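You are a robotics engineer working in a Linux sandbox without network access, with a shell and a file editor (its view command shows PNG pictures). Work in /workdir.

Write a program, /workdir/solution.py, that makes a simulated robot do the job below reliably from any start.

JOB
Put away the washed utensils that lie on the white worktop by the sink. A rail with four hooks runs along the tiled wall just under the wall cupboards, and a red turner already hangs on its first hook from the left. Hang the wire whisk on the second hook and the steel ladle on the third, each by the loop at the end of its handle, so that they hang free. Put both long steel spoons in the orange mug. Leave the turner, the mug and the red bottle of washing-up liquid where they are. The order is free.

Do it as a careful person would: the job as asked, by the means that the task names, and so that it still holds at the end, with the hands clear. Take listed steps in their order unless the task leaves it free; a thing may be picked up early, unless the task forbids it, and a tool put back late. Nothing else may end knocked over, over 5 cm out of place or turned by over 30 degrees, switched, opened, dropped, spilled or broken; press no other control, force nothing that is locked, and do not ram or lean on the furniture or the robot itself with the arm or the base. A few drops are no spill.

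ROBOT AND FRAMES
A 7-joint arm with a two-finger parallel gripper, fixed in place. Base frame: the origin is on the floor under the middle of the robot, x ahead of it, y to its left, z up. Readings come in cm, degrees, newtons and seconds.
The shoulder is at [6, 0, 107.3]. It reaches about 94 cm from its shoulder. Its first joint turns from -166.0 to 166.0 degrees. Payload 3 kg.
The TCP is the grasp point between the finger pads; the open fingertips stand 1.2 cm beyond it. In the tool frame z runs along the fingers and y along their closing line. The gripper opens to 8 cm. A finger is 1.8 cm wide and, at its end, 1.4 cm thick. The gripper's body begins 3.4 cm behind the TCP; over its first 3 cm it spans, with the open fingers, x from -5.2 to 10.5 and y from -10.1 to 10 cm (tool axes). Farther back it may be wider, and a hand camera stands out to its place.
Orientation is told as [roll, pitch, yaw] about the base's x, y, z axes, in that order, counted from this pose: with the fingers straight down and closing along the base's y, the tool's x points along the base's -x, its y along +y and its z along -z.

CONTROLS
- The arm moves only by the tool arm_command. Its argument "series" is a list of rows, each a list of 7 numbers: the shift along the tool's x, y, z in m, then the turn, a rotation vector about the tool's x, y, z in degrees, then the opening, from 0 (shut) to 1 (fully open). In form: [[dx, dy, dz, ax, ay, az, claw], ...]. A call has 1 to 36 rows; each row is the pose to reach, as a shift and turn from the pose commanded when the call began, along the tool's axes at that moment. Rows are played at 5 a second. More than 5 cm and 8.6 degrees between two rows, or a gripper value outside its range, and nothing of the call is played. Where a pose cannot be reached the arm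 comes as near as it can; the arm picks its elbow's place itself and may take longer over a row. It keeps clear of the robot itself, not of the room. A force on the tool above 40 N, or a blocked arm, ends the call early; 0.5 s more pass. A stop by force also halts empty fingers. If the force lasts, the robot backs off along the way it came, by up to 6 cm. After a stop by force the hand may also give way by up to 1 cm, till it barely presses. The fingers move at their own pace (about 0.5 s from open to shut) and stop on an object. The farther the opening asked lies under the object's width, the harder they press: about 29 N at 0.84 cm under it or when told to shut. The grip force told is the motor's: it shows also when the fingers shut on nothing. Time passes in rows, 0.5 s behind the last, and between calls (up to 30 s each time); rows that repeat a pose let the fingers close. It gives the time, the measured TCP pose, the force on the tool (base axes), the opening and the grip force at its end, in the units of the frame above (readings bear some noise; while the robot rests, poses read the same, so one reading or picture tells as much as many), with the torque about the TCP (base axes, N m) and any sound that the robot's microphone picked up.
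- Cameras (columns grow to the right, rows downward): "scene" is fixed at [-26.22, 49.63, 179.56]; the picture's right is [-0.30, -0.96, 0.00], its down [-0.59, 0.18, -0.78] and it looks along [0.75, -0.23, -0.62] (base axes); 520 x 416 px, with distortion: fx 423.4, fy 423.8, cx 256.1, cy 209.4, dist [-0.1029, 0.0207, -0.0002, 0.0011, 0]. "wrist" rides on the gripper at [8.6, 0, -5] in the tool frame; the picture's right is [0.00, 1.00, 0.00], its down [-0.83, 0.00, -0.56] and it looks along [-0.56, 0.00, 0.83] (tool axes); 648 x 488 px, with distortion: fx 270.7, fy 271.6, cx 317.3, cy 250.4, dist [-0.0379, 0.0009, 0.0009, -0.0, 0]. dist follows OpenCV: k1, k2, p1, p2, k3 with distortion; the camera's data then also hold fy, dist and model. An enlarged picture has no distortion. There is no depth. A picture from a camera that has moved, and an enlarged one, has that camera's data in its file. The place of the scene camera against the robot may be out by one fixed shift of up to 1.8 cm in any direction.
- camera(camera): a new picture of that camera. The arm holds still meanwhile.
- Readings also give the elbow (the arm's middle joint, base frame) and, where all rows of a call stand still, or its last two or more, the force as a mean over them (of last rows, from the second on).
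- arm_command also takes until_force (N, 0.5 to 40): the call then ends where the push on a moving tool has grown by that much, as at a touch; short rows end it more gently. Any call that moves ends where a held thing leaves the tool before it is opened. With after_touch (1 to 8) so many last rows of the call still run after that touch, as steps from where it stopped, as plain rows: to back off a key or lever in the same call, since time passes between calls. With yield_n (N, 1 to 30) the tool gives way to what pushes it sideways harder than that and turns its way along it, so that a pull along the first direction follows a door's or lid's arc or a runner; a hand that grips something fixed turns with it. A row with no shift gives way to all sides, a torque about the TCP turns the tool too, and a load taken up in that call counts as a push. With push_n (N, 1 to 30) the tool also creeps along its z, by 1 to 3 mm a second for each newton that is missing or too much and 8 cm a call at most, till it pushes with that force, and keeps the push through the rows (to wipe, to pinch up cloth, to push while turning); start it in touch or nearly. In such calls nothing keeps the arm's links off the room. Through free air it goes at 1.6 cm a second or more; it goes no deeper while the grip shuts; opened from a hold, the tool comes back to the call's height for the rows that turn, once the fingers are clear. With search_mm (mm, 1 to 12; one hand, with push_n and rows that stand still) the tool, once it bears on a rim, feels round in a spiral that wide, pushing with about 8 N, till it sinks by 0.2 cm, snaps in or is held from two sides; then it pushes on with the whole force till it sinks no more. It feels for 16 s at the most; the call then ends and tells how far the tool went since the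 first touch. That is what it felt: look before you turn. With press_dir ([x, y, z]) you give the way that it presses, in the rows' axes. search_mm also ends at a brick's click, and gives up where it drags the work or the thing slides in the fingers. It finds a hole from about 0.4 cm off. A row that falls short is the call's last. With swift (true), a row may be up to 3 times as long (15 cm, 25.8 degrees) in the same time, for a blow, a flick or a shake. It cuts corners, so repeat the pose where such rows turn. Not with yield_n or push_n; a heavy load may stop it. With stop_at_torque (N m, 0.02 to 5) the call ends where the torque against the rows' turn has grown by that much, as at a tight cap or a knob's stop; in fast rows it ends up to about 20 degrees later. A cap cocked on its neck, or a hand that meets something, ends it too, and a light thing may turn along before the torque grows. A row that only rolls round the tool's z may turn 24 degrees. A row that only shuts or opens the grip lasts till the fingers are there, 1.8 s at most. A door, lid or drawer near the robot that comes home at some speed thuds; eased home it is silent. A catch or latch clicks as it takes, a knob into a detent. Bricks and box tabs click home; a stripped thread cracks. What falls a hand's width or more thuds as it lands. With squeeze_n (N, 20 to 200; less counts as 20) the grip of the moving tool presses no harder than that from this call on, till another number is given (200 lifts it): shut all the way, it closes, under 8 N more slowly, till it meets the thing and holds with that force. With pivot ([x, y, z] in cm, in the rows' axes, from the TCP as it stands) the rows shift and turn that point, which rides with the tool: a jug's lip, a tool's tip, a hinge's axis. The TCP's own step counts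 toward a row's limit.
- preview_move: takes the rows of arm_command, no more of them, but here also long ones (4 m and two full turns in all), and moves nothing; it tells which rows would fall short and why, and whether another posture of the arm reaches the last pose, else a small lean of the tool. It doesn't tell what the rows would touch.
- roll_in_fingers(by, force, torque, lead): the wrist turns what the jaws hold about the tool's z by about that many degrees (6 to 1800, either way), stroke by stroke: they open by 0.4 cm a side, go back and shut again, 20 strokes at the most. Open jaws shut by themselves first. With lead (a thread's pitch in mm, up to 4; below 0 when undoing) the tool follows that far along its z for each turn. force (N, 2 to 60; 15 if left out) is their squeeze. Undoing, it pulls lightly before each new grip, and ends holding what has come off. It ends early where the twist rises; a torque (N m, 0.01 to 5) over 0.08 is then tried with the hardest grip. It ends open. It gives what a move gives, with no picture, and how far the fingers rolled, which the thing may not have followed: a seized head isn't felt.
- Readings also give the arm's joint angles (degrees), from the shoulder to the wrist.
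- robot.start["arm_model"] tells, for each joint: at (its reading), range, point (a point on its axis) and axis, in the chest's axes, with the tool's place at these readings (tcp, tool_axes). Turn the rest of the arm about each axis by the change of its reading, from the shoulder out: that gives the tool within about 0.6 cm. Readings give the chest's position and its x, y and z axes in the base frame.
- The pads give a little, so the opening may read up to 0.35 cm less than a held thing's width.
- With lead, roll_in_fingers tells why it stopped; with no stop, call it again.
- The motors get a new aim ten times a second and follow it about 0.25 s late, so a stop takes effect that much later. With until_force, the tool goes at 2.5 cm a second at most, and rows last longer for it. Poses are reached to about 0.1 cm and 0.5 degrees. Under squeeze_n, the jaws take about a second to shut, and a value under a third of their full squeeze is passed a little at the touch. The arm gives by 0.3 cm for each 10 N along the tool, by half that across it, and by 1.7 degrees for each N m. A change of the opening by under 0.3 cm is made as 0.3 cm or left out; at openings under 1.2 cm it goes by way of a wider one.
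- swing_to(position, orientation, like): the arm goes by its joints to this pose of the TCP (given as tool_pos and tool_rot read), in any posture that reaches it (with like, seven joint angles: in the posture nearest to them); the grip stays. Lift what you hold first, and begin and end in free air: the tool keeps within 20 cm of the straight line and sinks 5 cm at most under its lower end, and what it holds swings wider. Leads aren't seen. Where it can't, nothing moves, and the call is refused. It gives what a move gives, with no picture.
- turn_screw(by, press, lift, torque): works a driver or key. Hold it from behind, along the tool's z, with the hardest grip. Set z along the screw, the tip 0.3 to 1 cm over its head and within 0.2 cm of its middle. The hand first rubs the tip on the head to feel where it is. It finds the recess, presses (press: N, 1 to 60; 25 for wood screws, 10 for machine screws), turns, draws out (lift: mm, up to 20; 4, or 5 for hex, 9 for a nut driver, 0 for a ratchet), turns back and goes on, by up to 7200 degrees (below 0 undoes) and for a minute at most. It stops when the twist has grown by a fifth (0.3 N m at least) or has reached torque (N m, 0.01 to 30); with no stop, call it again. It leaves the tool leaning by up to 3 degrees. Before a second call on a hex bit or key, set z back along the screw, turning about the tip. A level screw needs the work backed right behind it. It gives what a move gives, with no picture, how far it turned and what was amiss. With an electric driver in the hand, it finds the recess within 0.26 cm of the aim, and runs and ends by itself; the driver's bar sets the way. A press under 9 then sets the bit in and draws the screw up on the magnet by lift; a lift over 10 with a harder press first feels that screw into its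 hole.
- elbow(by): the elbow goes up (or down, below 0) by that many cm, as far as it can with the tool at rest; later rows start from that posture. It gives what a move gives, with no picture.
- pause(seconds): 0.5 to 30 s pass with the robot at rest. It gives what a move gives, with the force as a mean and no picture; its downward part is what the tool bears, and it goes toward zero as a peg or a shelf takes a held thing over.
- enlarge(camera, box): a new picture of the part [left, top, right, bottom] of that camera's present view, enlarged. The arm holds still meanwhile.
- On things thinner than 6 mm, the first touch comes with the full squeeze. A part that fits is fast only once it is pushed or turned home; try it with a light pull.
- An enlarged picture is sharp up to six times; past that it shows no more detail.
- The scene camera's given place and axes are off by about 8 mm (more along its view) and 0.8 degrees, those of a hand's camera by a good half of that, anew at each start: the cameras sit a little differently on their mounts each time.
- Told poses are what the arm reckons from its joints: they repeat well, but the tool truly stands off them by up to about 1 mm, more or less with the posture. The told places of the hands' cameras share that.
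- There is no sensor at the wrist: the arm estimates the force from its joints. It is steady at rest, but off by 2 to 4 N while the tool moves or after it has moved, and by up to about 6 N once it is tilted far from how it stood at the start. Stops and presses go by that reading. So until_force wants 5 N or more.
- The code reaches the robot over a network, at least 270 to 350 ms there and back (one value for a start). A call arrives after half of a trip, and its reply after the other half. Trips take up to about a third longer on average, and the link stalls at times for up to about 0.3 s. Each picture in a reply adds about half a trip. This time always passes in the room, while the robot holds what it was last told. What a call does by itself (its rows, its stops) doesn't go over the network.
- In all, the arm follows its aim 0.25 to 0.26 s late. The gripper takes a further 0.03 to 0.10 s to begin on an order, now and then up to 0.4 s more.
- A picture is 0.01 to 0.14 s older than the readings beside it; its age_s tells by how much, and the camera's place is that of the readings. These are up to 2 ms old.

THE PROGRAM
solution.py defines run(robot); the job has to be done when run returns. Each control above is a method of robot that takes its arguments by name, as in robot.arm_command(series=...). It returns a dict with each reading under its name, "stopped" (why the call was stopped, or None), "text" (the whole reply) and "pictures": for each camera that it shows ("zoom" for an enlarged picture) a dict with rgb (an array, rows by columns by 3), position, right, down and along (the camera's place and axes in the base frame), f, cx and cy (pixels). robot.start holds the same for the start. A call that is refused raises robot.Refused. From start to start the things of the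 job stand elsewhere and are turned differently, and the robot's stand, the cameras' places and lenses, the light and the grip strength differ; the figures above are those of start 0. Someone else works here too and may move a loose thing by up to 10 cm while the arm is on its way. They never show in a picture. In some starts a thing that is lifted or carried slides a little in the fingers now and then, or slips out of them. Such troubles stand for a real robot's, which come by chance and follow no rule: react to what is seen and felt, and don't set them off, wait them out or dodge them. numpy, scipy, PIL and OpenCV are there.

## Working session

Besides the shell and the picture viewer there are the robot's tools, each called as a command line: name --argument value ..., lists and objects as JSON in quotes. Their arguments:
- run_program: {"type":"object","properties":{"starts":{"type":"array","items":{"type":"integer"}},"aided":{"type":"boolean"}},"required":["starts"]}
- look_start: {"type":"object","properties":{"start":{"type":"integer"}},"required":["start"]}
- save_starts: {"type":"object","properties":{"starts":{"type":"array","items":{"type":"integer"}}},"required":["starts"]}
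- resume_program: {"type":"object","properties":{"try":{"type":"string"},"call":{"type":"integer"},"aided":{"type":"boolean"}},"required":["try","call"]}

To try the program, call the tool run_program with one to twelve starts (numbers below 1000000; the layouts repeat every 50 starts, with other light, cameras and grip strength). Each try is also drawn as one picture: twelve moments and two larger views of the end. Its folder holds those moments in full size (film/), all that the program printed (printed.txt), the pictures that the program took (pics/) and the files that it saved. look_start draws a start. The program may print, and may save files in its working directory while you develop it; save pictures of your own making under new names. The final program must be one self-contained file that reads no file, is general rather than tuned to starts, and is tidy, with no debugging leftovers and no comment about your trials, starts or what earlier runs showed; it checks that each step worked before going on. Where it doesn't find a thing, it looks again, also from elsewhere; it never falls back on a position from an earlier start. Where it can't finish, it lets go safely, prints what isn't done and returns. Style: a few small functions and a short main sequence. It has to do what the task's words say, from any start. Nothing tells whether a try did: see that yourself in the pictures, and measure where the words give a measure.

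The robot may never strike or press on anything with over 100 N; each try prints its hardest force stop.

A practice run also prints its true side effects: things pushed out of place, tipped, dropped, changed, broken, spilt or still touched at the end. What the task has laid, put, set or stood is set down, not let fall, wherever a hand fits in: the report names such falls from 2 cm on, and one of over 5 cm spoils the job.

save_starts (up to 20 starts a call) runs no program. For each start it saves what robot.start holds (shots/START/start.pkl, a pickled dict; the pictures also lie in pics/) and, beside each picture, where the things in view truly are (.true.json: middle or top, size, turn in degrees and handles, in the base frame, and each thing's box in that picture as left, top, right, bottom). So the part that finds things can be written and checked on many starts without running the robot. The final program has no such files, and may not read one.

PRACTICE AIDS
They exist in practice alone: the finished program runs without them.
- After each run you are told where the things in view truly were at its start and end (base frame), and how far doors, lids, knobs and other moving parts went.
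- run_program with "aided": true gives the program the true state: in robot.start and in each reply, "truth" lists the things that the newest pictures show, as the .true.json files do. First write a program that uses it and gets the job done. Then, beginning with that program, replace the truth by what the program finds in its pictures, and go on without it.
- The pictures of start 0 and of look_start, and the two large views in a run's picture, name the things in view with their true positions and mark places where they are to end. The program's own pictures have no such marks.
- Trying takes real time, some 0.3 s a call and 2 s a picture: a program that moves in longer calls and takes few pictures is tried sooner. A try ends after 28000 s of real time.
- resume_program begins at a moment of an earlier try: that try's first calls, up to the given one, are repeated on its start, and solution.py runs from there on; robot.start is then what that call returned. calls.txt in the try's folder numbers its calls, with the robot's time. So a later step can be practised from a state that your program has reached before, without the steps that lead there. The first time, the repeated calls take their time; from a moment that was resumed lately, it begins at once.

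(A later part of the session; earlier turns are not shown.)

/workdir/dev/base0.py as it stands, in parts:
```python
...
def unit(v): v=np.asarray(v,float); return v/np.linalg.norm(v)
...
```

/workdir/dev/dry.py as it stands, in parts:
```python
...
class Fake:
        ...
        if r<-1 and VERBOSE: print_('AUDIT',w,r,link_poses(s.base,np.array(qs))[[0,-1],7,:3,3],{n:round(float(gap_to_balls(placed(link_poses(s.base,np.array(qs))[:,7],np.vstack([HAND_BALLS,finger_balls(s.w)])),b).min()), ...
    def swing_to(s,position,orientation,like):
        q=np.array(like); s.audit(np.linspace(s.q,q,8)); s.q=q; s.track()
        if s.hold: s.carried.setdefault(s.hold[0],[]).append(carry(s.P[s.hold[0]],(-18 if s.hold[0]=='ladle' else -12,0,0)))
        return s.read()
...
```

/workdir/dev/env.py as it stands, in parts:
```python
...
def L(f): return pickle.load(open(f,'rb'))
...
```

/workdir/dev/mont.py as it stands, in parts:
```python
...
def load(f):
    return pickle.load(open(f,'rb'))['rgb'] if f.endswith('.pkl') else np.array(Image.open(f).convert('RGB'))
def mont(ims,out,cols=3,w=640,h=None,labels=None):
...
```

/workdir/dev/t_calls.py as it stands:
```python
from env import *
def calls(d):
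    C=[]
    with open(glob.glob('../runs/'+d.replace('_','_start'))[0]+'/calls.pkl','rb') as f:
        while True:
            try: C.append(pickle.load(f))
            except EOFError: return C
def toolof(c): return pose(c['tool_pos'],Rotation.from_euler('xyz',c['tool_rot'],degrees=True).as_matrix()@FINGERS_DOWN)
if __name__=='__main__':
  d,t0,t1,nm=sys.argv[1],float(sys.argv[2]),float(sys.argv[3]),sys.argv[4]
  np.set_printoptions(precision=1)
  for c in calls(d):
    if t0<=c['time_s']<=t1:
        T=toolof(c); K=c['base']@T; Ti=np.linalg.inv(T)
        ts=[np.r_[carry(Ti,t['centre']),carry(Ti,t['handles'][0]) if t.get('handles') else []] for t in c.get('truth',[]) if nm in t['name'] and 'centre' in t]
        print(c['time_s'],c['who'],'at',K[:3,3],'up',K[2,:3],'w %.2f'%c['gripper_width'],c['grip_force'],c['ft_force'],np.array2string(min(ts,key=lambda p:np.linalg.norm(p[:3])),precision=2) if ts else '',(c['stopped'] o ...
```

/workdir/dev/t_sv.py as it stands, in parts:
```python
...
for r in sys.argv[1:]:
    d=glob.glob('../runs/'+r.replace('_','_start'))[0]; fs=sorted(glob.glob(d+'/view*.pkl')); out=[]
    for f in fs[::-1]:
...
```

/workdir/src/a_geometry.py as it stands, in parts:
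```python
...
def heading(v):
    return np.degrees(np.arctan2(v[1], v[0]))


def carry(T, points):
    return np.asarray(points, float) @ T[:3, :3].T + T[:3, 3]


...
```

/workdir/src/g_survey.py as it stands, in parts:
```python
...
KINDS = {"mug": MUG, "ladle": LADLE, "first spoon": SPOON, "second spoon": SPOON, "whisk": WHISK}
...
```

```bash
cd /workdir; for s in 108 110 116 126; do echo == $s; cut -c1-170 runs/048_start$s/log.txt | grep -v '^spot \(mug\|first\|second\)' | head -70; done
```

```text
== 108
[0/8] kitchen 0.90 0.53 [85.98 15.43  0.    0.    0.    0.17]
[20/65] spot mug 0.80 [-40.35 -68.35] 113.12
[20/90] spot ladle 0.70 [-22.14 -24.27] -0.25
[20/109] spot first spoon 0.98 [-16.2  -41.44] 1.87
[20/126] spot second spoon 0.83 [-41.43 -33.48] 90.23
[20/145] spot whisk 0.59 [-19.21 -13.54] -2.15
[20/159] spot whisk 0.60 [-19.23 -13.52] -2.12
[82/226] hook whisk 0.63 [  0.16   0.32 142.7 ] [5, 6]
[95/242] close whisk 0.86 [-0.56  0.43 -0.04 -0.01  0.    0.2 ] 0.00 7
[105/255] close whisk 0.58 [ 0.15 -0.4   0.01  0.07  0.   -0.91] 0.00 9
[105/258] loop 0.54 [-19.57 -12.98  91.88] 11.70 [8, 10]
[123/278] close whisk 0.84 [  0.37  -0.29   0.19 -11.7    0.29  -0.06] 0.00 11
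[128/285] close whisk 0.06 [ -0.     0.26  -0.05 -11.81   0.16   1.53] 0.00 12
[128/285] FAILED the whisk is no longer where it was seen
[153/322] spot mug 0.55 [-40.78 -68.5 ] 118.86
[153/327] spot ladle 0.74 [-22.19 -24.25] 0.43
[153/332] spot first spoon 0.89 [-16.36 -41.57] 2.13
[153/336] spot second spoon 0.63 [-41.38 -34.1 ] 89.84
[153/340] spot whisk 0.54 [-19.25 -18.61] 2.34
[153/344] spot whisk 0.54 [-19.23 -18.61] 2.33
[217/409] hook whisk 0.69 [ -0.02  -0.32 142.53] [18, 19]
[230/426] close whisk 0.90 [ 0.14  0.19  0.01 -0.06  0.    0.86] 0.00 20
[242/439] close whisk 0.65 [ 0.13  0.12  0.01 -0.14 -0.    1.98] 0.00 22
[242/442] loop 0.51 [-18.95 -18.41  92.1 ] 16.95 [21, 23]
[260/461] close whisk 0.80 [ -0.06  -0.36  -0.02 -16.82   0.26  -1.9 ] 0.00 24
[265/467] close whisk 0.63 [ -0.     0.03  -0.01 -16.97   0.05   0.34] 0.00 25
[269/470] down [-0.04 -0.02 -0.03  0.03  0.01  0.22] [-1.1, 0.4, 2.9] None
[272/474] grip 1.95 28.00
[273/477]    TRUE in hand pick [-4.61  0.3  -2.14  2.89  0.14  0.95] 
[275/482] held whisk 0.85 [-0.   -0.19 -0.    0.   -0.    0.28] 1.95 26
[275/482] bar -0.06 0.56
[275/505] plan 105 [array([-95., -33.,  13.]), array([-67., -81.,   3.])] [  31.26  -31.54  -10.32  146.02 -132.95   86.75 -147.11]
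[275/505] lead 7
[295/543] held whisk 0.65 [ 0.  -0.   0.  -0.  -0.  -0.2] 1.95 27
[295/543] bar 0.12 0.90
[306/564] hook again 0.41 [-0.03 -0.05 -0.03] [28, 29, 30]
[306/566] held whisk 0.86 [-0.   -0.13 -0.    0.    0.    0.73] 1.95 31
[306/566] bar -0.02 1.00
[312/573]    TRUE in hand thread_whisk [-4.72 -0.   -1.98  2.73 -0.05  1.07] [-0.11 -0.3   0.15 -0.16 -0.19  0.12]
[312/573] lowered -0.10 [-1.5   0.11  0.97] [-4.1, -2.1, 1.8] None
[314/577] tug [-1.54  0.1   0.9 ] [-3.5, -1.3, 0.9] stopped in row 5: the force on the tool changed by as much as was asked; the commanded pose now lies on the row's line
[319/588] swung [-4.8, -3.2, 1.4] None
[324/595]    TRUE in hand hang [-3.04 -4.76 -3.92  3.38 -2.04  0.28] [ 1.68 -4.76 -1.94  0.65 -1.99 -0.79]
[330/605] hangs whisk 0.68 32
[357/641] hook ladle 0.68 [ -0.12 -10.32 142.49] [33, 34]
[376/666] close ladle 0.88 [ 0.19 -0.08 -0.02 -0.06 -0.   -0.6 ] 0.00 35
[387/679] close ladle 0.69 [-0.    0.17  0.    0.04  0.    0.39] 0.00 36
[391/684] down [-0.08 -0.03 -0.07 -0.11  0.2   0.19] [-1.9, -0.7, 3.4] None
[394/689] grip 1.11 27.60
[396/692]    TRUE in hand pick [ 4.59  0.01 -2.93 10.06  0.17  0.02] 
[398/698] held ladle 1.11 [-0.   -0.03  0.09  0.   -2.04  0.67] 1.11 37
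[398/700] plan 5 [array([ 79., -66.,  44.]), array([ 75., -72.,  45.])] [  0.13  -5.75 -28.53 122.63  82.15 109.58  83.26]
[398/700] lead 4
[408/721]    TRUE in hand come_to_hook [ 4.76 -0.13 -2.98 10.33 -0.08 -0.39] [ 0.17 -0.14 -0.05  0.27 -0.25 -0.4 ]
[417/735] STOP come_to_hook the held thing left the tool; the commanded pose is now the measured one [0.4, -1.5, -0.9] [  1.2  -2.8 -31.8 122.2  61.3 105.4  27.4]
[417/735]    TRUE in hand come_to_hook [-10.3   -7.95  13.58  -6.53  -9.48  18.23] [-15.06  -7.82  16.57 -16.86  -9.4   18.62]
[417/735] FAILED the arm stopped: the held thing left the tool; the commanded pose is now the measured one
[418/737]    TRUE in hand free_hand [-13.95 -12.86  18.25 -13.49 -15.96  23.53] [-3.65 -4.91  4.67 -6.95 -6.48  5.3 ]
[438/763] hangs whisk 0.66 38
[442/768] hangs ladle 0.08 39
[450/778] hangs ladle 0.11 40
[475/815] spot mug 0.73 [-40.36 -68.44] 113.53
[475/820] spot ladle 0.39 [-48.65   5.06] 138.56
[475/823] spot first spoon 0.90 [-16.29 -41.52] 1.17
[475/827] spot second spoon 0.84 [-41.26 -33.55] 89.64
[475/832] spot ladle 0.39 [-48.65   5.06] 138.58
[499/858] close second spoon 1.00 [-0.39  0.2  -0.01 -0.01  0.    0.29] 0.00 45
[499/858] end -0.40 1.00
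[505/865] close second spoon 0.87 [-0.    0.03 -0.   -0.   -0.    0.09] 0.00 46
[505/865] end -0.05 0.00
== 110
[0/7] kitchen 0.58 0.58 [113.07 -18.44   0.     0.     0.    45.12]
[8/24] kitchen 1.61 0.87 [25.24 89.39  0.    0.    0.   45.27]
[48/114] spot mug 0.84 [-44.13 -61.08] 166.93
[48/140] spot ladle 0.68 [-22.24 -24.25] 0.43
[48/155] spot first spoon 0.86 [-34.08 -40.61] 102.86
[48/163] spot second spoon 0.77 [-50.47 -50.8 ] -104.70
[48/167] spot whisk 0.56 [-22.29 -12.97] 0.32
[48/171] spot whisk 0.56 [-22.28 -12.97] 0.32
[122/254] hook whisk 0.54 [  0.16  -0.63 142.39] [6, 7]
[136/271] close whisk 0.93 [-0.37 -0.27 -0.03 -0.01  0.    0.12] 0.00 8
[149/287] close whisk 0.68 [ 0.23  0.03  0.02 -0.03  0.    0.44] 0.00 10
[149/290] loop 0.62 [-22.39 -13.26  92.05] 16.53 [9, 11]
[155/297] close whisk 0.86 [  0.03  -0.05  -0.06 -16.51  -0.01  -0.33] 0.00 12
[160/303] close whisk 0.79 [ -0.     0.03  -0.01 -16.54   0.01   0.08] 0.00 13
[164/307] down [-0.06 -0.07 -0.03 -0.12 -0.04  0.17] [1.4, 1.4, 0.5] None
[166/311] grip 1.97 21.90
[168/313]    TRUE in hand pick [-4.46 -0.01 -2.5   2.53  0.03  1.72] 
[170/319] held whisk 1.07 [ 0.   -0.1   0.    0.    0.    0.23] 1.97 14
[170/319] bar -0.16 0.74
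[170/320] plan 0 [array([-82., -60.,  31.]), array([-70., -67.,   6.])] [  87.49  -17.27    1.83  129.57 -127.69   66.95 -135.06]
[170/320] lead 7
[183/343] held whisk 1.08 [-0.   -0.14 -0.   -0.   -0.   -0.14] 1.97 15
[183/343] bar -0.02 0.84
[187/350]    TRUE in hand come_to_hook [-4.04 -0.09 -2.53  2.71 -0.01  1.9 ] [ 0.42 -0.08 -0.03  0.17 -0.04  0.18]
[194/364] hook again 0.66 [-0.05  0.1   0.16] [16, 17, 18]
[194/366] held whisk 1.02 [ 0.   -0.02  0.    0.    0.   -0.68] 1.97 19
[194/366] bar 0.16 0.60
[199/374] lowered -0.10 [-1.69 -0.09  1.78] [0.7, 2.7, 6.9] None
[201/378] held whisk 1.24 [-0.   -0.11 -0.    0.   -0.   -0.11] 1.97 20
[201/378] bar -0.02 0.63
[206/386] lowered -0.40 [-1.81  0.11  0.98] [3.0, 3.4, 0.4] None
[208/390] tug [-1.97  0.01  0.85] [1.9, 3.1, -0.7] stopped in row 5: the force on the tool changed by as much as was asked; the commanded pose now lies on the row's line,
[212/399] swung [1.4, 1.5, 0.3] None
[216/406]    TRUE in hand hang [-2.47 -4.64 -3.61  3.37 -1.79  1.16] [ 1.58 -4.55 -1.08  0.67 -1.78 -0.74]
[222/415] hangs whisk 0.63 21
[252/452] hook ladle 0.69 [  0.03 -10.56 142.61] [22, 23]
[269/487] close ladle 0.79 [ 0.6  -0.54 -0.06 -0.1  -0.   -1.06] 0.00 24
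[281/500] close ladle 0.61 [-0.    0.22  0.    0.07 -0.    0.76] 0.00 25
[285/504] down [-0.01  0.02 -0.04  0.   -0.2  -0.  ] [2.2, 0.6, 0.1] None
[288/508] grip 1.13 22.00
[289/511] STOP pick stopped in row 3: the held thing left the tool; the commanded pose is now the measured one [1.3, 2.0, -1.2] [  60.9   -7.4   19.1  148.6    2.1   36.7
[289/511]    TRUE in hand pick [ 4.53  0.06 -0.93 10.02  0.17  1.97] 
[289/511] FAILED the arm stopped: stopped in row 3: the held thing left the tool; the commanded pose is now the measured one
[308/533] hangs whisk 0.74 26
[347/588] spot mug 0.82 [-44.06 -61.06] 165.49
[347/593] spot ladle 0.76 [-22.02 -24.41] 0.39
[347/597] spot first spoon 0.78 [-33.9  -40.49] 101.66
[347/601] spot second spoon 0.74 [-50.29 -50.77] -103.81
[403/664] hook ladle 0.69 [  0.04 -10.19 142.43] [32, 33]
[418/686] close ladle 0.20 [  -2.85    0.6    -0.04 -147.38   10.21   28.13] -150.00 34
[418/686] FAILED the ladle is no longer where it was seen
[431/701] hangs whisk 0.74 35
[458/743] spot mug 0.90 [-44.01 -61.12] 167.39
[458/747] spot ladle 0.54 [-21.86 -15.32] -0.23
[458/750] spot first spoon 0.96 [-50.56 -50.74] -104.74
[458/753] spot second spoon 0.85 [-33.86 -40.59] 102.05
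[458/757] spot ladle 0.54 [-21.85 -15.31] -0.21
[513/823] hook ladle 0.73 [ -0.12 -10.14 142.4 ] [40, 41]
[531/853] close ladle 0.83 [ 0.5   0.33 -0.05  0.04 -0.    0.41] 0.00 42
[542/866] close ladle 0.70 [-0.   -0.38  0.    0.03 -0.    0.35] 0.00 43
[546/870] down [-0.04  0.04 -0.01  0.19  0.    0.22] [0.6, 0.1, 1.3] None
[549/875] grip 1.13 22.00
[550/877]    TRUE in hand pick [ 4.57 -0.13 -2.89 10.04  0.12 -0.06] 
[552/882] held ladle 1.24 [ 0.   -0.1   0.24  0.   -1.48  0.28] 1.13 44
[552/883] plan 14 [array([ 79., -66.,  44.]), array([ 83., -62.,  48.])] [ 92.36 -18.2  -23.6  133.61 105.21  61.04  75.91]
[552/883] lead 5
[562/898]    TRUE in hand come_to_hook [ 4.53 -0.15 -2.88 10.19 -0.06 -0.58] [-0.04 -0.02  0.01  0.15 -0.18 -0.52]
[564/902] STOP come_to_hook the held thing left the tool; the commanded pose is now the measured one [1.4, 1.6, -0.3] [100.2 -23.3 -23.3 136.   49.1  64.7 -15.7]
[564/902]    TRUE in hand come_to_hook [  9.67 -18.99  13.    15.24 -19.18  15.61] [  5.14 -18.84  15.89   5.05 -19.12  16.19]
[564/902] FAILED the arm stopped: the held thing left the tool; the commanded pose is now the measured one
== 116
[0/4] kitchen 0.71 0.52 [46.6  74.61  0.    0.    0.   44.53]
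[8/17] kitchen 1.14 0.65 [46.6  74.61  0.    0.    0.   44.53]
[35/71] spot mug 0.67 [-48.11 -67.22] -157.22
[35/96] spot ladle 0.64 [-22.   -24.11] 0.14
[35/114] spot first spoon 0.61 [-39.58 -28.09] 91.48
[35/133] spot second spoon 0.54 [-41.69 -33.53] 91.19
[35/153] spot whisk 0.56 [-22.34 -12.61] 0.75
[35/170] spot second spoon 0.54 [-41.69 -33.54] 91.19
[35/189] spot whisk 0.55 [-21.91 -12.68] 0.17
[107/285] hook whisk 0.65 [ -0.16   0.73 142.54] [6, 7]
[118/297] close whisk 0.88 [-0.65  0.46 -0.05 -0.01  0.    0.16] 0.00 8
[126/308] close whisk 0.67 [ 0.03 -0.03  0.    0.04 -0.   -0.56] 0.00 10
[126/312] loop 0.62 [-22.55 -12.25  92.12] 17.23 [9, 11]
[147/335] close whisk 0.86 [  0.04  -0.21  -0.08 -17.19   0.2   -0.7 ] 0.00 12
[152/341] close whisk 0.90 [ -0.     0.07  -0.02 -17.27   0.07   0.46] 0.00 13
[156/344] down [-0.02 -0.1  -0.05  0.03  0.19 -0.12] [2.6, 0.7, 0.1] None
[158/348] grip 1.96 33.10
[160/350]    TRUE in hand pick [-4.75 -0.08 -1.5   2.77 -0.03  1.64] 
[162/355] held whisk 1.04 [-0.   -0.08 -0.   -0.   -0.   -0.58] 1.96 14
[162/355] bar -0.12 0.87
[162/359] plan 24 [array([-86., -51.,  16.]), array([-63., -75.,  -7.])] [  55.76  -28.43   11.02  137.59 -117.43   61.61 -130.37]
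[162/359] lead 7
[177/385] held whisk 1.16 [ 0.   -0.08 -0.    0.   -0.   -0.54] 1.96 15
[177/385] bar -0.12 0.66
[187/403] hook again 0.37 [ 0.06 -0.14  0.06] [16, 17, 18]
[187/405] held whisk 0.82 [ 0.   -0.11  0.   -0.    0.    0.11] 1.94 19
[187/405] bar -0.02 0.75
[193/413] lowered -0.10 [-1.55  0.11  1.03] [1.6, 0.8, 2.1] None
[196/416] tug [-1.74 -0.02  0.91] [2.6, -0.4, -0.5] stopped in row 8: the force on the tool changed by as much as was asked; the commanded pose now lies on the row's line
[200/424] swung [1.7, -2.3, 2.4] None
[205/431]    TRUE in hand hang [-2.87 -5.13 -3.79  3.35 -1.99  0.39] [ 1.88 -5.05 -2.28  0.57 -1.96 -1.25]
[210/439] hangs whisk 0.76 20
[238/472] hook ladle 0.66 [ -0.06  -9.26 142.51] [21, 22]
[257/501] close ladle 0.48 [  0.77   2.44  -0.47 -83.75   7.51   8.52] -84.00 23
[257/501] FAILED the ladle is no longer where it was seen
[274/521] hangs whisk 0.77 24
[299/565] spot mug 0.76 [-48.92 -69.02] -159.64
[299/573] spot ladle 0.61 [-15.08 -21.65] -0.07
[299/578] spot first spoon 0.61 [-39.51 -29.04] 91.33
[299/582] spot second spoon 0.55 [-41.73 -34.12] 92.07
[299/586] spot second spoon 0.54 [-41.73 -34.14] 92.20
[360/651] hook ladle 0.66 [ -0.75 -10.17 142.53] [30, 31]
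[378/674] close ladle 0.79 [ 0.37 -0.44 -0.03 -0.12 -0.   -1.25] 0.00 32
[390/687] close ladle 0.71 [-0.    0.08  0.   -0.04  0.   -0.4 ] 0.00 33
[394/691] down [-0.03 -0.02 -0.04  0.1  -0.1  -0.11] [2.6, -1.2, 2.0] None
[396/695] grip 1.10 33.00
[398/697]    TRUE in hand pick [ 4.28 -0.09 -2.79  9.76 -0.08  0.03] 
[400/703] held ladle 1.05 [ 0.   -0.11  0.15  0.   -4.26 -0.29] 1.10 34
[400/703] plan 2 [array([ 89., -69.,  41.]), array([ 75., -72.,  45.])] [ 24.86  -7.54   5.15 128.1   95.91 105.01  81.33]
[400/703] lead 5
[427/754] held ladle 0.88 [-0.    0.18 -0.09  0.    1.18  0.33] 1.10 35
[432/762]    TRUE in hand come_to_hook [ 4.11 -0.1  -2.95  9.77  0.05 -0.29] [-0.17 -0.01 -0.16  0.01  0.13 -0.32]
[432/764] held ladle 0.79 [ 0.    0.02 -0.19 -0.   -1.96 -0.83] 1.10 36
[437/772]    TRUE in hand thread_ladle [ 3.43  0.16 -3.42  9.24  0.07 -1.38] [-0.68  0.26 -0.47 -0.53  0.03 -1.09]
[439/776] lowered 0 [0.24 0.12 2.68] [6.5, -0.3, 2.7] stopped in row 6: the force on the tool changed by as much as was asked; the commanded pose now lies on the row's li
[444/785] held ladle 0.72 [-0.   -0.03  0.2  -0.   -5.64 -0.33] 1.12 37
[449/793]    TRUE in hand thread_ladle [ 2.93 -0.28 -3.73  8.97 -0.12 -2.39] [-0.5  -0.44 -0.31 -0.27 -0.19 -1.01]
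[449/793] FAILED the arm stopped: short of its aim
[450/795] lay down ladle [-22.  -20.   92.6   0.   -5.3   0. ]
[452/798]    TRUE in hand lay_down [ 3.48  1.34 -4.4   9.44  2.98 -3.48] [ 0.55  1.62 -0.67  0.47  3.1  -1.09]
[453/800] STOP lay_down the held thing left the tool; the commanded pose is now the measured one [5.0, 1.1, 3.6] [37.6 36.2 13.  66.5 82.2 83.3 73.9]
[453/800]    TRUE in hand lay_down [-34.66  -5.64  19.95 -28.7   -4.46  21.31] [-38.14  -6.98  24.35 -38.14  -7.44  24.8 ]
[453/800] FAILED the arm stopped: the held thing left the tool; the commanded pose is now the measured one
[454/802]    TRUE in hand free_hand [-36.52  -3.29  29.07 -32.23  -1.5   33.33] [-1.86  2.35  9.13 -3.54  2.96 12.02]
[472/825] hangs whisk 0.80 38
[475/830] hangs ladle 0.22 39
[482/841] hangs ladle 0.11 40
[514/889] spot mug 0.62 [-48.55 -68.13] -162.45
[514/896] spot ladle 0.27 [-39.3 -19.7] 91.31
[514/901] spot first spoon 0.71 [-41.63 -33.82] 90.65
== 126
[0/4] kitchen 0.69 0.51 [-0.18 86.63  0.    0.    0.   90.48]
[8/17] kitchen 1.46 0.98 [-0.62 86.56  0.    0.    0.   90.41]
[28/56] spot mug 0.55 [-31.98 -64.14] -128.09
[28/77] spot ladle 0.57 [-20.18 -21.86] 0.59
[28/95] spot first spoon 0.77 [-49.49 -51.26] -86.10
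[28/114] spot second spoon 0.72 [-41.64 -33.83] 90.82
[28/134] spot whisk 0.41 [-18.12 -21.84] 0.36
[28/160] spot ladle 0.57 [-20.18 -21.86] 0.58
[28/179] spot whisk 0.61 [-19.52 -11.39] -2.79
[107/267] hook whisk 0.60 [ -0.36   0.17 142.46] [6, 7]
[117/279] close whisk 0.92 [-0.71  0.72 -0.05 -0.01 -0.    0.17] 0.00 8
[127/291] close whisk 0.62 [ 0.16 -0.49  0.01 -0.03  0.    0.47] 0.00 10
[127/293] loop 0.52 [-20.03 -10.96  92.51] 15.87 [9, 11]
[146/315] close whisk 0.83 [ -0.22  -0.26  -0.5  -15.82   0.06  -0.73] 0.00 12
[151/321] close whisk 0.89 [ -0.     0.08  -0.02 -15.88   0.02   0.12] 0.00 13
[155/324] down [-0.05 -0.01 -0.03 -0.05  0.17  0.2 ] [0.4, -0.2, 4.1] None
[158/328] grip 1.95 26.20
[159/331]    TRUE in hand pick [-4.24 -0.08 -2.33  2.72 -0.13  1.8 ] 
[161/336] held whisk 1.21 [ 0.    0.18 -0.    0.   -0.    0.24] 1.95 14
[161/336] bar -0.10 0.86
[161/339] plan 15 [array([-93., -36.,   9.]), array([-60., -78., -11.])] [  90.99  -27.18   -0.45  136.56 -135.87   55.52 -128.27]
[161/339] lead 7
[167/349]    TRUE in hand come_to_hook [-4.42 -0.08 -1.89  2.83 -0.08  1.86] [-0.17 -0.    0.45  0.11  0.04  0.06]
[183/377] held whisk 0.88 [-0.   -0.29 -0.    0.   -0.   -0.56] 1.95 15
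[183/377] bar 0.26 0.92
[193/396] hook again 0.56 [ 0.07 -0.05  0.02] [16, 17, 18]
[193/398] held whisk 1.10 [-0.   -0.03 -0.   -0.   -0.   -0.05] 1.95 19
[193/398] bar 0.06 0.99
[199/405] lowered -0.10 [-1.46  0.06  1.02] [-1.1, 2.1, 1.8] None
[201/409]    TRUE in hand thread_whisk [-4.12 -0.02 -2.14  2.88  0.01  1.91] [ 0.3   0.06 -0.25  0.05  0.09  0.05]
[201/409] tug [-1.51  0.09  0.97] [-1.7, 4.5, 1.7] stopped in row 6: the force on the tool changed by as much as was asked; the commanded pose now lies on the row's line,
[207/419] swung [-1.8, 0.1, 4.2] None
[211/426]    TRUE in hand hang [-2.37 -4.43 -3.64  3.48 -1.91  1.24] [ 1.75 -4.42 -1.5   0.6  -1.91 -0.67]
[216/435] hangs whisk 0.80 20
[246/468] hook ladle 0.70 [ -0.36  -9.74 142.34] [21, 22]
[265/495] close ladle 0.77 [-0.15  0.85  0.01  0.14 -0.    1.55] 0.00 23
[277/508] close ladle 0.71 [-0.   -0.33  0.   -0.05 -0.   -0.57] 0.00 24
[281/511] down [-0.03 -0.04  0.    0.    0.   -0.11] [-0.2, 0.1, 1.9] None
[284/515] grip 1.12 25.80
[285/517]    TRUE in hand pick [ 5.03 -0.2  -2.84 10.51 -0.07 -0.01] 
[287/523] held ladle 1.05 [ 0.    0.16  0.2   0.   -1.06  0.36] 1.12 25
[287/524] plan 2 [array([ 87., -66.,  29.]), array([ 70., -74.,  34.])] [ 48.5    0.7    8.42 118.55  93.36 112.78  95.06]
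[287/524] lead 7
[317/596]    TRUE in hand come_to_hook [-8.69  0.2  -2.69 -3.15  0.12  0.07] [-13.72   0.41   0.15 -13.67   0.19   0.08]
[318/599]    TRUE in hand come_to_hook [-11.89   0.31  -5.08  -6.86  -0.    -1.45] [-3.2   0.1  -2.39 -3.71 -0.12 -1.52]
[318/599] FAILED the ladle is not between the fingers
[320/601] lay down ladle [-17.  -20.   92.6   0.   -5.3   0. ]
[325/613]    TRUE in hand lay_down [-11.04  -4.09  -4.69  -6.28  -2.46  -1.25] [ 0.85 -4.4   0.4   0.58 -2.46  0.2 ]
[327/616]    TRUE in hand lay_down [-9.05 -1.98 -8.38 -5.32 -1.2  -3.44] [ 1.99  2.11 -3.69  0.96  1.26 -2.19]
[330/621]    TRUE in hand lay_down [-9.44 -1.95 -7.7  -5.5  -1.2  -3.05] [-0.38  0.03  0.68 -0.18  0.    0.39]
[353/658]    TRUE in hand lay_down [-12.54  -1.88  -3.04  -7.1   -0.95  -0.37] [-3.1   0.07  4.66 -1.61  0.24  2.67]
[369/677] hangs whisk 0.76 26
[383/694] hangs ladle 0.05 27
[404/719] hangs ladle 0.11 28
[422/759] spot mug 0.60 [-32.04 -63.95] -129.50
[422/769] spot ladle 0.26 [-22.13 -45.96] -178.80
[422/773] spot first spoon 0.82 [-39.96 -33.72] 85.53
[422/777] spot second spoon 0.70 [-49.55 -51.1 ] -86.47
[422/784] spot ladle 0.26 [-22.13 -45.96] -178.79
[454/817] close first spoon 0.93 [-0.35 -0.01 -0.01  0.   -0.   -0.13] 0.00 34
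[454/817] end 0.17 1.00
[460/824] close first spoon 0.81 [-0.    0.11 -0.   -0.   -0.    0.13] 0.00 35
[460/824] end -0.00 0.00
[464/828] down [ 0.    0.03 -0.18 -0.1   0.   -0.04] [-0.7, -1.4, 6.9] None
[467/832] grip 0.76 26.50
[468/835]    TRUE in hand pick [-5.01 -0.04  1.63] 
[470/840] held first spoon 0.94 [-0.05  0.07 -0.   -0.   -0.    0.53] 0.76 36
[470/841] mug plan (75, 24, -90) 49 [ 97.59  26.68 -76.08 100.09  61.16  59.18 108.56]
[481/860] held first spoon 1.00 [ 0.08 -0.    0.    0.    0.   -0.63] 0.76 37
[481/862] close mug 0.87 [ 0.05 -0.75  0.    0.   -0.    5.2 ] 0.00 38
```

```bash
cd /workdir/dev; cat t_out.py; cat t_near.py | head -40; cat fits.py; ls ../runs/048_start108 | grep -v '^view' ; python3 - <<'E'
import pickle
f=open('/workdir/runs/048_start108/calls.pkl','rb'); C=[]
try:
    while 1: C.append(pickle.load(f))
except EOFError: pass
print(len(C))
for c in C[-30:]:
    for t in c.get('truth',[]):
        if 'ladle' in t['name']: print(t); break
    else: continue
    break
E
```

```text
from t_calls import *
import collections
tot=collections.defaultdict(collections.Counter)
for d in sorted(glob.glob('../runs/03[1-9]_*')+glob.glob('../runs/04[058]_*')+glob.glob('../runs/05*')):
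    nm=d.split('/')[-1].replace('_start','_')
    try: C=calls(nm)
    except Exception: continue
    cur=None; out=[]
    for c in C:
        h=c['holding']
        if h and not cur: cur=[h.split()[-1],'ok']
        if cur and h and c['stopped'] and 'left the tool' in c['stopped'] and cur[1]=='ok': cur[1]='LOST:'+c['who']
        if cur and not h: out.append(cur); cur=None
    for o in out: tot[o[0],'old' if nm<'041' else 'new'][o[1]]+=1
for k in sorted(tot): print(k,dict(tot[k]))
from t_calls import *
def near(run,t,n=6):
    C=calls(run); c=min(C,key=lambda c:abs(c['time_s']-t)); base=c['base']; q=np.array(c['joint angles'])
    links=link_poses(base,q); R=[]
    parts={('link',k):placed(links[:,k],b)[0] for k,b in ARM_BALLS.items()}
    parts['hand']=placed(links[:,7],HAND_BALLS)[0]; parts['fing']=placed(links[:,7],finger_balls(c['gripper_width']))[0]
    st=carry_balls(base,STAND_BALLS)
    for nm,bs in parts.items():
        for i,b in enumerate(bs):
            for j in range(len(FURNITURE)): R.append((gap_to_boxes(b[None],FURNITURE[j:j+1]),nm,i,'box',j,b))
            R.append((gap_to_balls(b[None],st[4:]),nm,i,'post',0,b))
            if nm not in(('link',2),('link',3)): R.append((gap_to_balls(b[None],st[:4]),nm,i,'trunk',0,b))
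            for h,hb in HOOK_BALLS.items(): R.append((gap_to_balls(b[None],hb),nm,i,h,0,b))
    print(run,c['time_s'],c['who'],q,'F in K',base[:3,:3]@c['ft_force'],'torque',base[:3,:3]@c['wrist_torque'],'tool',(base@toolof(c))[:3,3])
    for r in sorted(R,key=lambda r:r[0])[:n]: print('  %.1f'%r[0],*r[1:])
    return c
if __name__=='__main__':
    near('040_86',197); near('040_86',199); near('040_74',315); near('040_74',317)
    for t in (102,118,123,124,140):
        c=min(calls('040_84'),key=lambda c:abs(c['time_s']-t))
        print(c['time_s'],[(x['name'],carry(c['base'],x['centre']),x['yaw']) for x in c['truth'] if x['name'] in('ladle','whisk')])
from env import *
def load_fits(d):
    F=[]
    with open(d+'/fits.pkl','rb') as f:
        while True:
            try: F.append(pickle.load(f))
            except EOFError: return F
def overlay(arm,vs,f,i,crop=None):
    arm.base,arm.mount=f['base'],f['mount']; v=vs[i].in_hand() if f['riding'] else vs[i]
    im=draw(v,f['outline'],f['start'],col=(255,0,0),rad=.7); im=draw(v,f['outline'],f['T'],im,rad=.9)
    if crop:
        p=v.project(carry(f['T'],f['outline'][:,:3]))[0]; lo=np.clip(p.min(0)-crop,0,None).astype(int); hi=(p.max(0)+crop).astype(int)
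        if (hi>lo+5).all() and lo[0]<im.shape[1]-5 and lo[1]<im.shape[0]-5: im=im[lo[1]:hi[1],lo[0]:hi[0]]
    return im
if __name__=='__main__':
    d=sys.argv[1]; arm,vs=load_run(d); F=load_fits(d)
    if len(sys.argv)==2:
        for k,f in enumerate(F):
            if len(f['ids'])>1 or f['by'] not in('settle','refine_kitchen') or f['ids'][0]>3: print(k,f['by'],f['ids'],'%.2f'%f['score'],as_six(between(f['start'],f['T'])))
    else:
        ims=[];lab=[]
        for a in sys.argv[4:]:
            if a[0]=='v': ims.append(vs[int(a[1:])].rgb); lab.append(a+' '+vs[int(a[1:])].tag); continue
            k=int(a.rstrip('c')); f=F[k]
            for i in f['ids']: ims.append(overlay(arm,vs,f,i,30*(a[-1]=='c'))); lab.append('%d %s v%d %.2f'%(k,f['by'],i,f['score']))
        mont(ims,'/workdir/v/a.png',int(sys.argv[2]),int(sys.argv[3]),int(int(sys.argv[3])*.753),labels=lab)
calls.pkl
calls.txt
film
film.png
fits.pkl
log.txt
pics
printed.txt
solution.py
start.pkl
506
{'name': 'ladle', 'centre': [49.0, 12.3, 95.1], 'size': [30.9, 8.2, 8.7], 'yaw': -89.0, 'tilt': 32, 'foot_top_z': [89.2, 101.1], 'handles': [[47.6, 17.9, 92.8]]}
```

```bash
cd /workdir/dev; cat t_calls.py; cat > t_drop.py <<'E'
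from t_calls import *
for d in sorted(glob.glob('../runs/03[1-9]_*')+glob.glob('../runs/04[058]_*')+glob.glob('../runs/05*')):
    nm=d.split('/')[-1].replace('_start','_')
    try: C=calls(nm)
    except Exception: continue
    done=False
    for i,c in enumerate(C):
        h=c['holding']
        if not h: done=False
        if h and not done and c['stopped'] and 'left the tool' in c['stopped']:
            done=True
            T=c['base']@toolof(c)@c['held']; kind=KINDS[h]
            com=carry(T,(-20 if h=='ladle' else -13,0,0))
            fin=None
            for c2 in C[i+1:]:
                if c2['time_s']<c['time_s']+6: continue
                ts=[t for t in c2.get('truth',[]) if h.split()[-1] in t['name']]
                if ts:
                    t=min(ts,key=lambda t:np.linalg.norm((carry(c2['base'],t['centre'])-com)[:2])); 
                    ctr=carry(c2['base'],t['centre']); fin=(ctr, t['tilt'] if 'tilt' in t else None, t['foot_top_z'], (heading(carry(c2['base'],t['handles'][0])-ctr) if t.get('handles') else 0)); break
            print(nm,h,c['who'],'t%.0f'%c['time_s'],'com',com.round(0),'rise %.0f'%np.degrees(np.arcsin(T[2,0])),'->',fin and (fin[0].round(0),fin[1],fin[2],round(fin[3])))
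E
./py t_drop.py
```

```text
from env import *
def calls(d):
    C=[]
    with open(glob.glob('../runs/'+d.replace('_','_start'))[0]+'/calls.pkl','rb') as f:
        while True:
            try: C.append(pickle.load(f))
            except EOFError: return C
def toolof(c): return pose(c['tool_pos'],Rotation.from_euler('xyz',c['tool_rot'],degrees=True).as_matrix()@FINGERS_DOWN)
if __name__=='__main__':
  d,t0,t1,nm=sys.argv[1],float(sys.argv[2]),float(sys.argv[3]),sys.argv[4]
  np.set_printoptions(precision=1)
  for c in calls(d):
    if t0<=c['time_s']<=t1:
        T=toolof(c); K=c['base']@T; Ti=np.linalg.inv(T)
        ts=[np.r_[carry(Ti,t['centre']),carry(Ti,t['handles'][0]) if t.get('handles') else []] for t in c.get('truth',[]) if nm in t['name'] and 'centre' in t]
        print(c['time_s'],c['who'],'at',K[:3,3],'up',K[2,:3],'w %.2f'%c['gripper_width'],c['grip_force'],c['ft_force'],np.array2string(min(ts,key=lambda p:np.linalg.norm(p[:3])),precision=2) if ts else '',(c['stopped'] or '')[:50])
031_55 ladle pick t255 com [-42. -24.  98.] rise 5 -> (array([-35., -24.,  95.]), 0, [91.0, 99.7], -1)
031_55 ladle thread_ladle t402 com [-21. -10. 116.] rise -9 -> (array([-25.,   8.,  78.]), 52, [71.0, 84.0], 169)
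031_55 first spoon free_hand t663 com [-30. -26. 104.] rise -1 -> (array([-26., -27.,  91.]), 1, [90.6, 91.9], 0)
031_72 ladle pick t380 com [-40. -21.  97.] rise 5 -> (array([-33., -20.,  95.]), 0, [91.0, 99.7], 0)
031_72 ladle pick t510 com [-40. -21.  98.] rise 5 -> (array([-33., -21.,  95.]), 0, [91.0, 99.7], 1)
032_54 ladle thread_ladle t266 com [-24. -10. 113.] rise -23 -> (array([-28., -13.,  95.]), 28, [89.1, 100.9], -173)
032_58 first spoon pick t561 com [-41. -38. 104.] rise -1 -> (array([-35., -38.,  91.]), 1, [90.6, 91.9], 0)
032_59 ladle thread_ladle t271 com [-19. -12. 122.] rise 42 -> (array([-29.,  -2.,  86.]), 69, [71.4, 101.3], 120)
032_59 second spoon pick t477 com [-39. -43.  93.] rise -1 -> (array([-40., -46.,  91.]), 1, [90.6, 91.9], 0)
032_60 second spoon pick t568 com [-40. -33.  94.] rise -1 -> (array([-41., -35.,  91.]), 1, [90.6, 91.9], 0)
038_103 whisk pick t151 com [-35. -13. 100.] rise -4 -> (array([-36., -13.,  94.]), 0, [91.0, 96.3], 2)
039_135 ladle pick t869 com [-42. -25.  93.] rise 5 -> (array([-36., -24.,  95.]), 0, [91.0, 99.7], -1)
039_135 ladle pick t1011 com [-42. -25.  93.] rise 5 -> (array([-36., -25.,  95.]), 0, [91.0, 99.7], -1)
040_63 ladle come_to_hook t266 com [-42. -24. 104.] rise 5 -> (array([-36., -24.,  95.]), 0, [91.0, 99.7], -7)
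040_63 ladle pick t436 com [-41. -23.  98.] rise 5 -> (array([-36., -24.,  95.]), 0, [91.0, 99.7], -7)
040_63 ladle come_to_hook t590 com [-40. -22. 105.] rise -2 -> (array([-35., -25.,  95.]), 4, [90.7, 100.0], -45)
040_71 first spoon pick t613 com [-26. -28. 104.] rise -1 -> (array([-23., -28.,  91.]), 1, [90.6, 91.9], 0)
040_75 ladle lay_down t1097 com [-42. -26. 104.] rise 5 -> (array([-37., -26.,  95.]), 0, [91.0, 99.7], -5)
040_75 ladle pick t1320 com [-42. -26.  93.] rise 5 -> (array([-37., -26.,  95.]), 0, [91.0, 99.7], -5)
040_75 ladle pick t1509 com [-42. -26. 100.] rise 5 -> (array([-36., -27.,  95.]), 0, [91.0, 99.7], -6)
040_75 ladle pick t1935 com [-42. -26. 100.] rise 5 -> (array([-35., -26.,  95.]), 0, [91.0, 99.7], -2)
040_84 ladle come_to_hook t398 com [-12.  -9. 115.] rise 62 -> (array([-25.,   1.,  87.]), 58, [71.7, 101.7], 114)
045_75 ladle pick t245 com [-42. -24.  93.] rise 5 -> (array([-37., -24.,  95.]), 0, [91.0, 99.7], -2)
045_84 second spoon pick t405 com [-50. -44.  94.] rise -1 -> (array([-51., -46.,  91.]), 1, [90.6, 91.9], 0)
045_89 ladle come_to_hook t262 com [-36. -18. 116.] rise 66 -> (array([-44.,  -6.,  95.]), 33, [88.8, 101.0], 128)
045_89 first spoon pick t706 com [-42. -47. 105.] rise -1 -> (array([-41., -41.,  91.]), 1, [90.6, 91.9], 0)
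048_104 first spoon stand_in_mug t581 com [-33. -41. 111.] rise 24 -> (array([-32., -50.,  91.]), 180, [90.9, 91.8], 0)
048_108 ladle come_to_hook t417 com [-35. -19. 116.] rise 63 -> (array([-40.,  -6.,  95.]), 28, [89.1, 100.8], 122)
048_108 ladle come_to_hook t981 com [-39. -15. 109.] rise 42 -> (array([-37.,  -3.,  95.]), 32, [89.2, 101.1], 104)
048_110 ladle pick t289 com [-42. -25.  93.] rise 5 -> (array([-36., -25.,  95.]), 0, [91.0, 99.7], -1)
048_110 ladle come_to_hook t564 com [-45. -14. 117.] rise -0 -> (array([-52., -20.,  94.]), 53, [86.4, 101.2], -174)
048_110 first spoon pick t678 com [-31. -53. 104.] rise -1 -> (array([-33., -49.,  91.]), 1, [90.6, 91.9], 0)
048_110 first spoon pick t769 com [-33. -52. 104.] rise -1 -> (array([-33., -47.,  91.]), 1, [90.6, 91.9], 0)
048_111 ladle pick t252 com [-42. -22.  99.] rise 5 -> (array([-36., -22.,  95.]), 0, [91.0, 99.7], 2)
048_111 ladle pick t387 com [-42. -23.  93.] rise 5 -> (array([-36., -22.,  95.]), 0, [91.0, 99.7], 4)
048_116 ladle lay_down t453 com [ -9.  -2. 125.] rise 77 -> (array([-11.,  31.,  86.]), 43, [71.8, 99.8], 79)
048_116 first spoon stand_in_mug t650 com [-36. -48. 107.] rise 5 -> (array([-39., -51.,  91.]), 1, [90.6, 91.9], 0)
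048_126 second spoon pick t533 com [-50. -37.  93.] rise -1 -> (array([-50., -40.,  91.]), 1, [90.6, 91.9], 0)
```

```bash
cd /workdir/dev; cat > t_last.py <<'E'
from fits import *
# usage: cols width n run ... : last n survey views of each run
ims=[];lab=[]
for r in sys.argv[4:]:
    d=glob.glob('../runs/'+r.replace('_','_start'))[0]; fs=sorted(glob.glob(d+'/view*.pkl')); out=[]
    for f in fs[::-1]:
        v=L(f)
        if v['tag']=='survey': out.append((f,v))
        if len(out)==9: break
    best=[]
    for f,v in out:
        ts=[t for t in v['reading'].get('truth',[]) if t['name']=='ladle']
        p=v['pic']
        if ts:
            c=np.array(ts[0]['centre'])-p['position']; s=unit(c)@p['along']
        else: s=0
        best.append((-s,f,v))
    for _,f,v in sorted(best,key=lambda b:b[0])[:int(sys.argv[3])]:
        ims.append(cv2.imdecode(v['pic']['rgb'],1)); lab.append(r+' '+f[-7:-4])
mont(ims,'/workdir/v/a.png',int(sys.argv[1]),int(sys.argv[2]),int(int(sys.argv[2])*.753),labels=lab)
E
./py t_last.py 3 648 3 040_84 048_116 032_59
```

```text
(no output)
```

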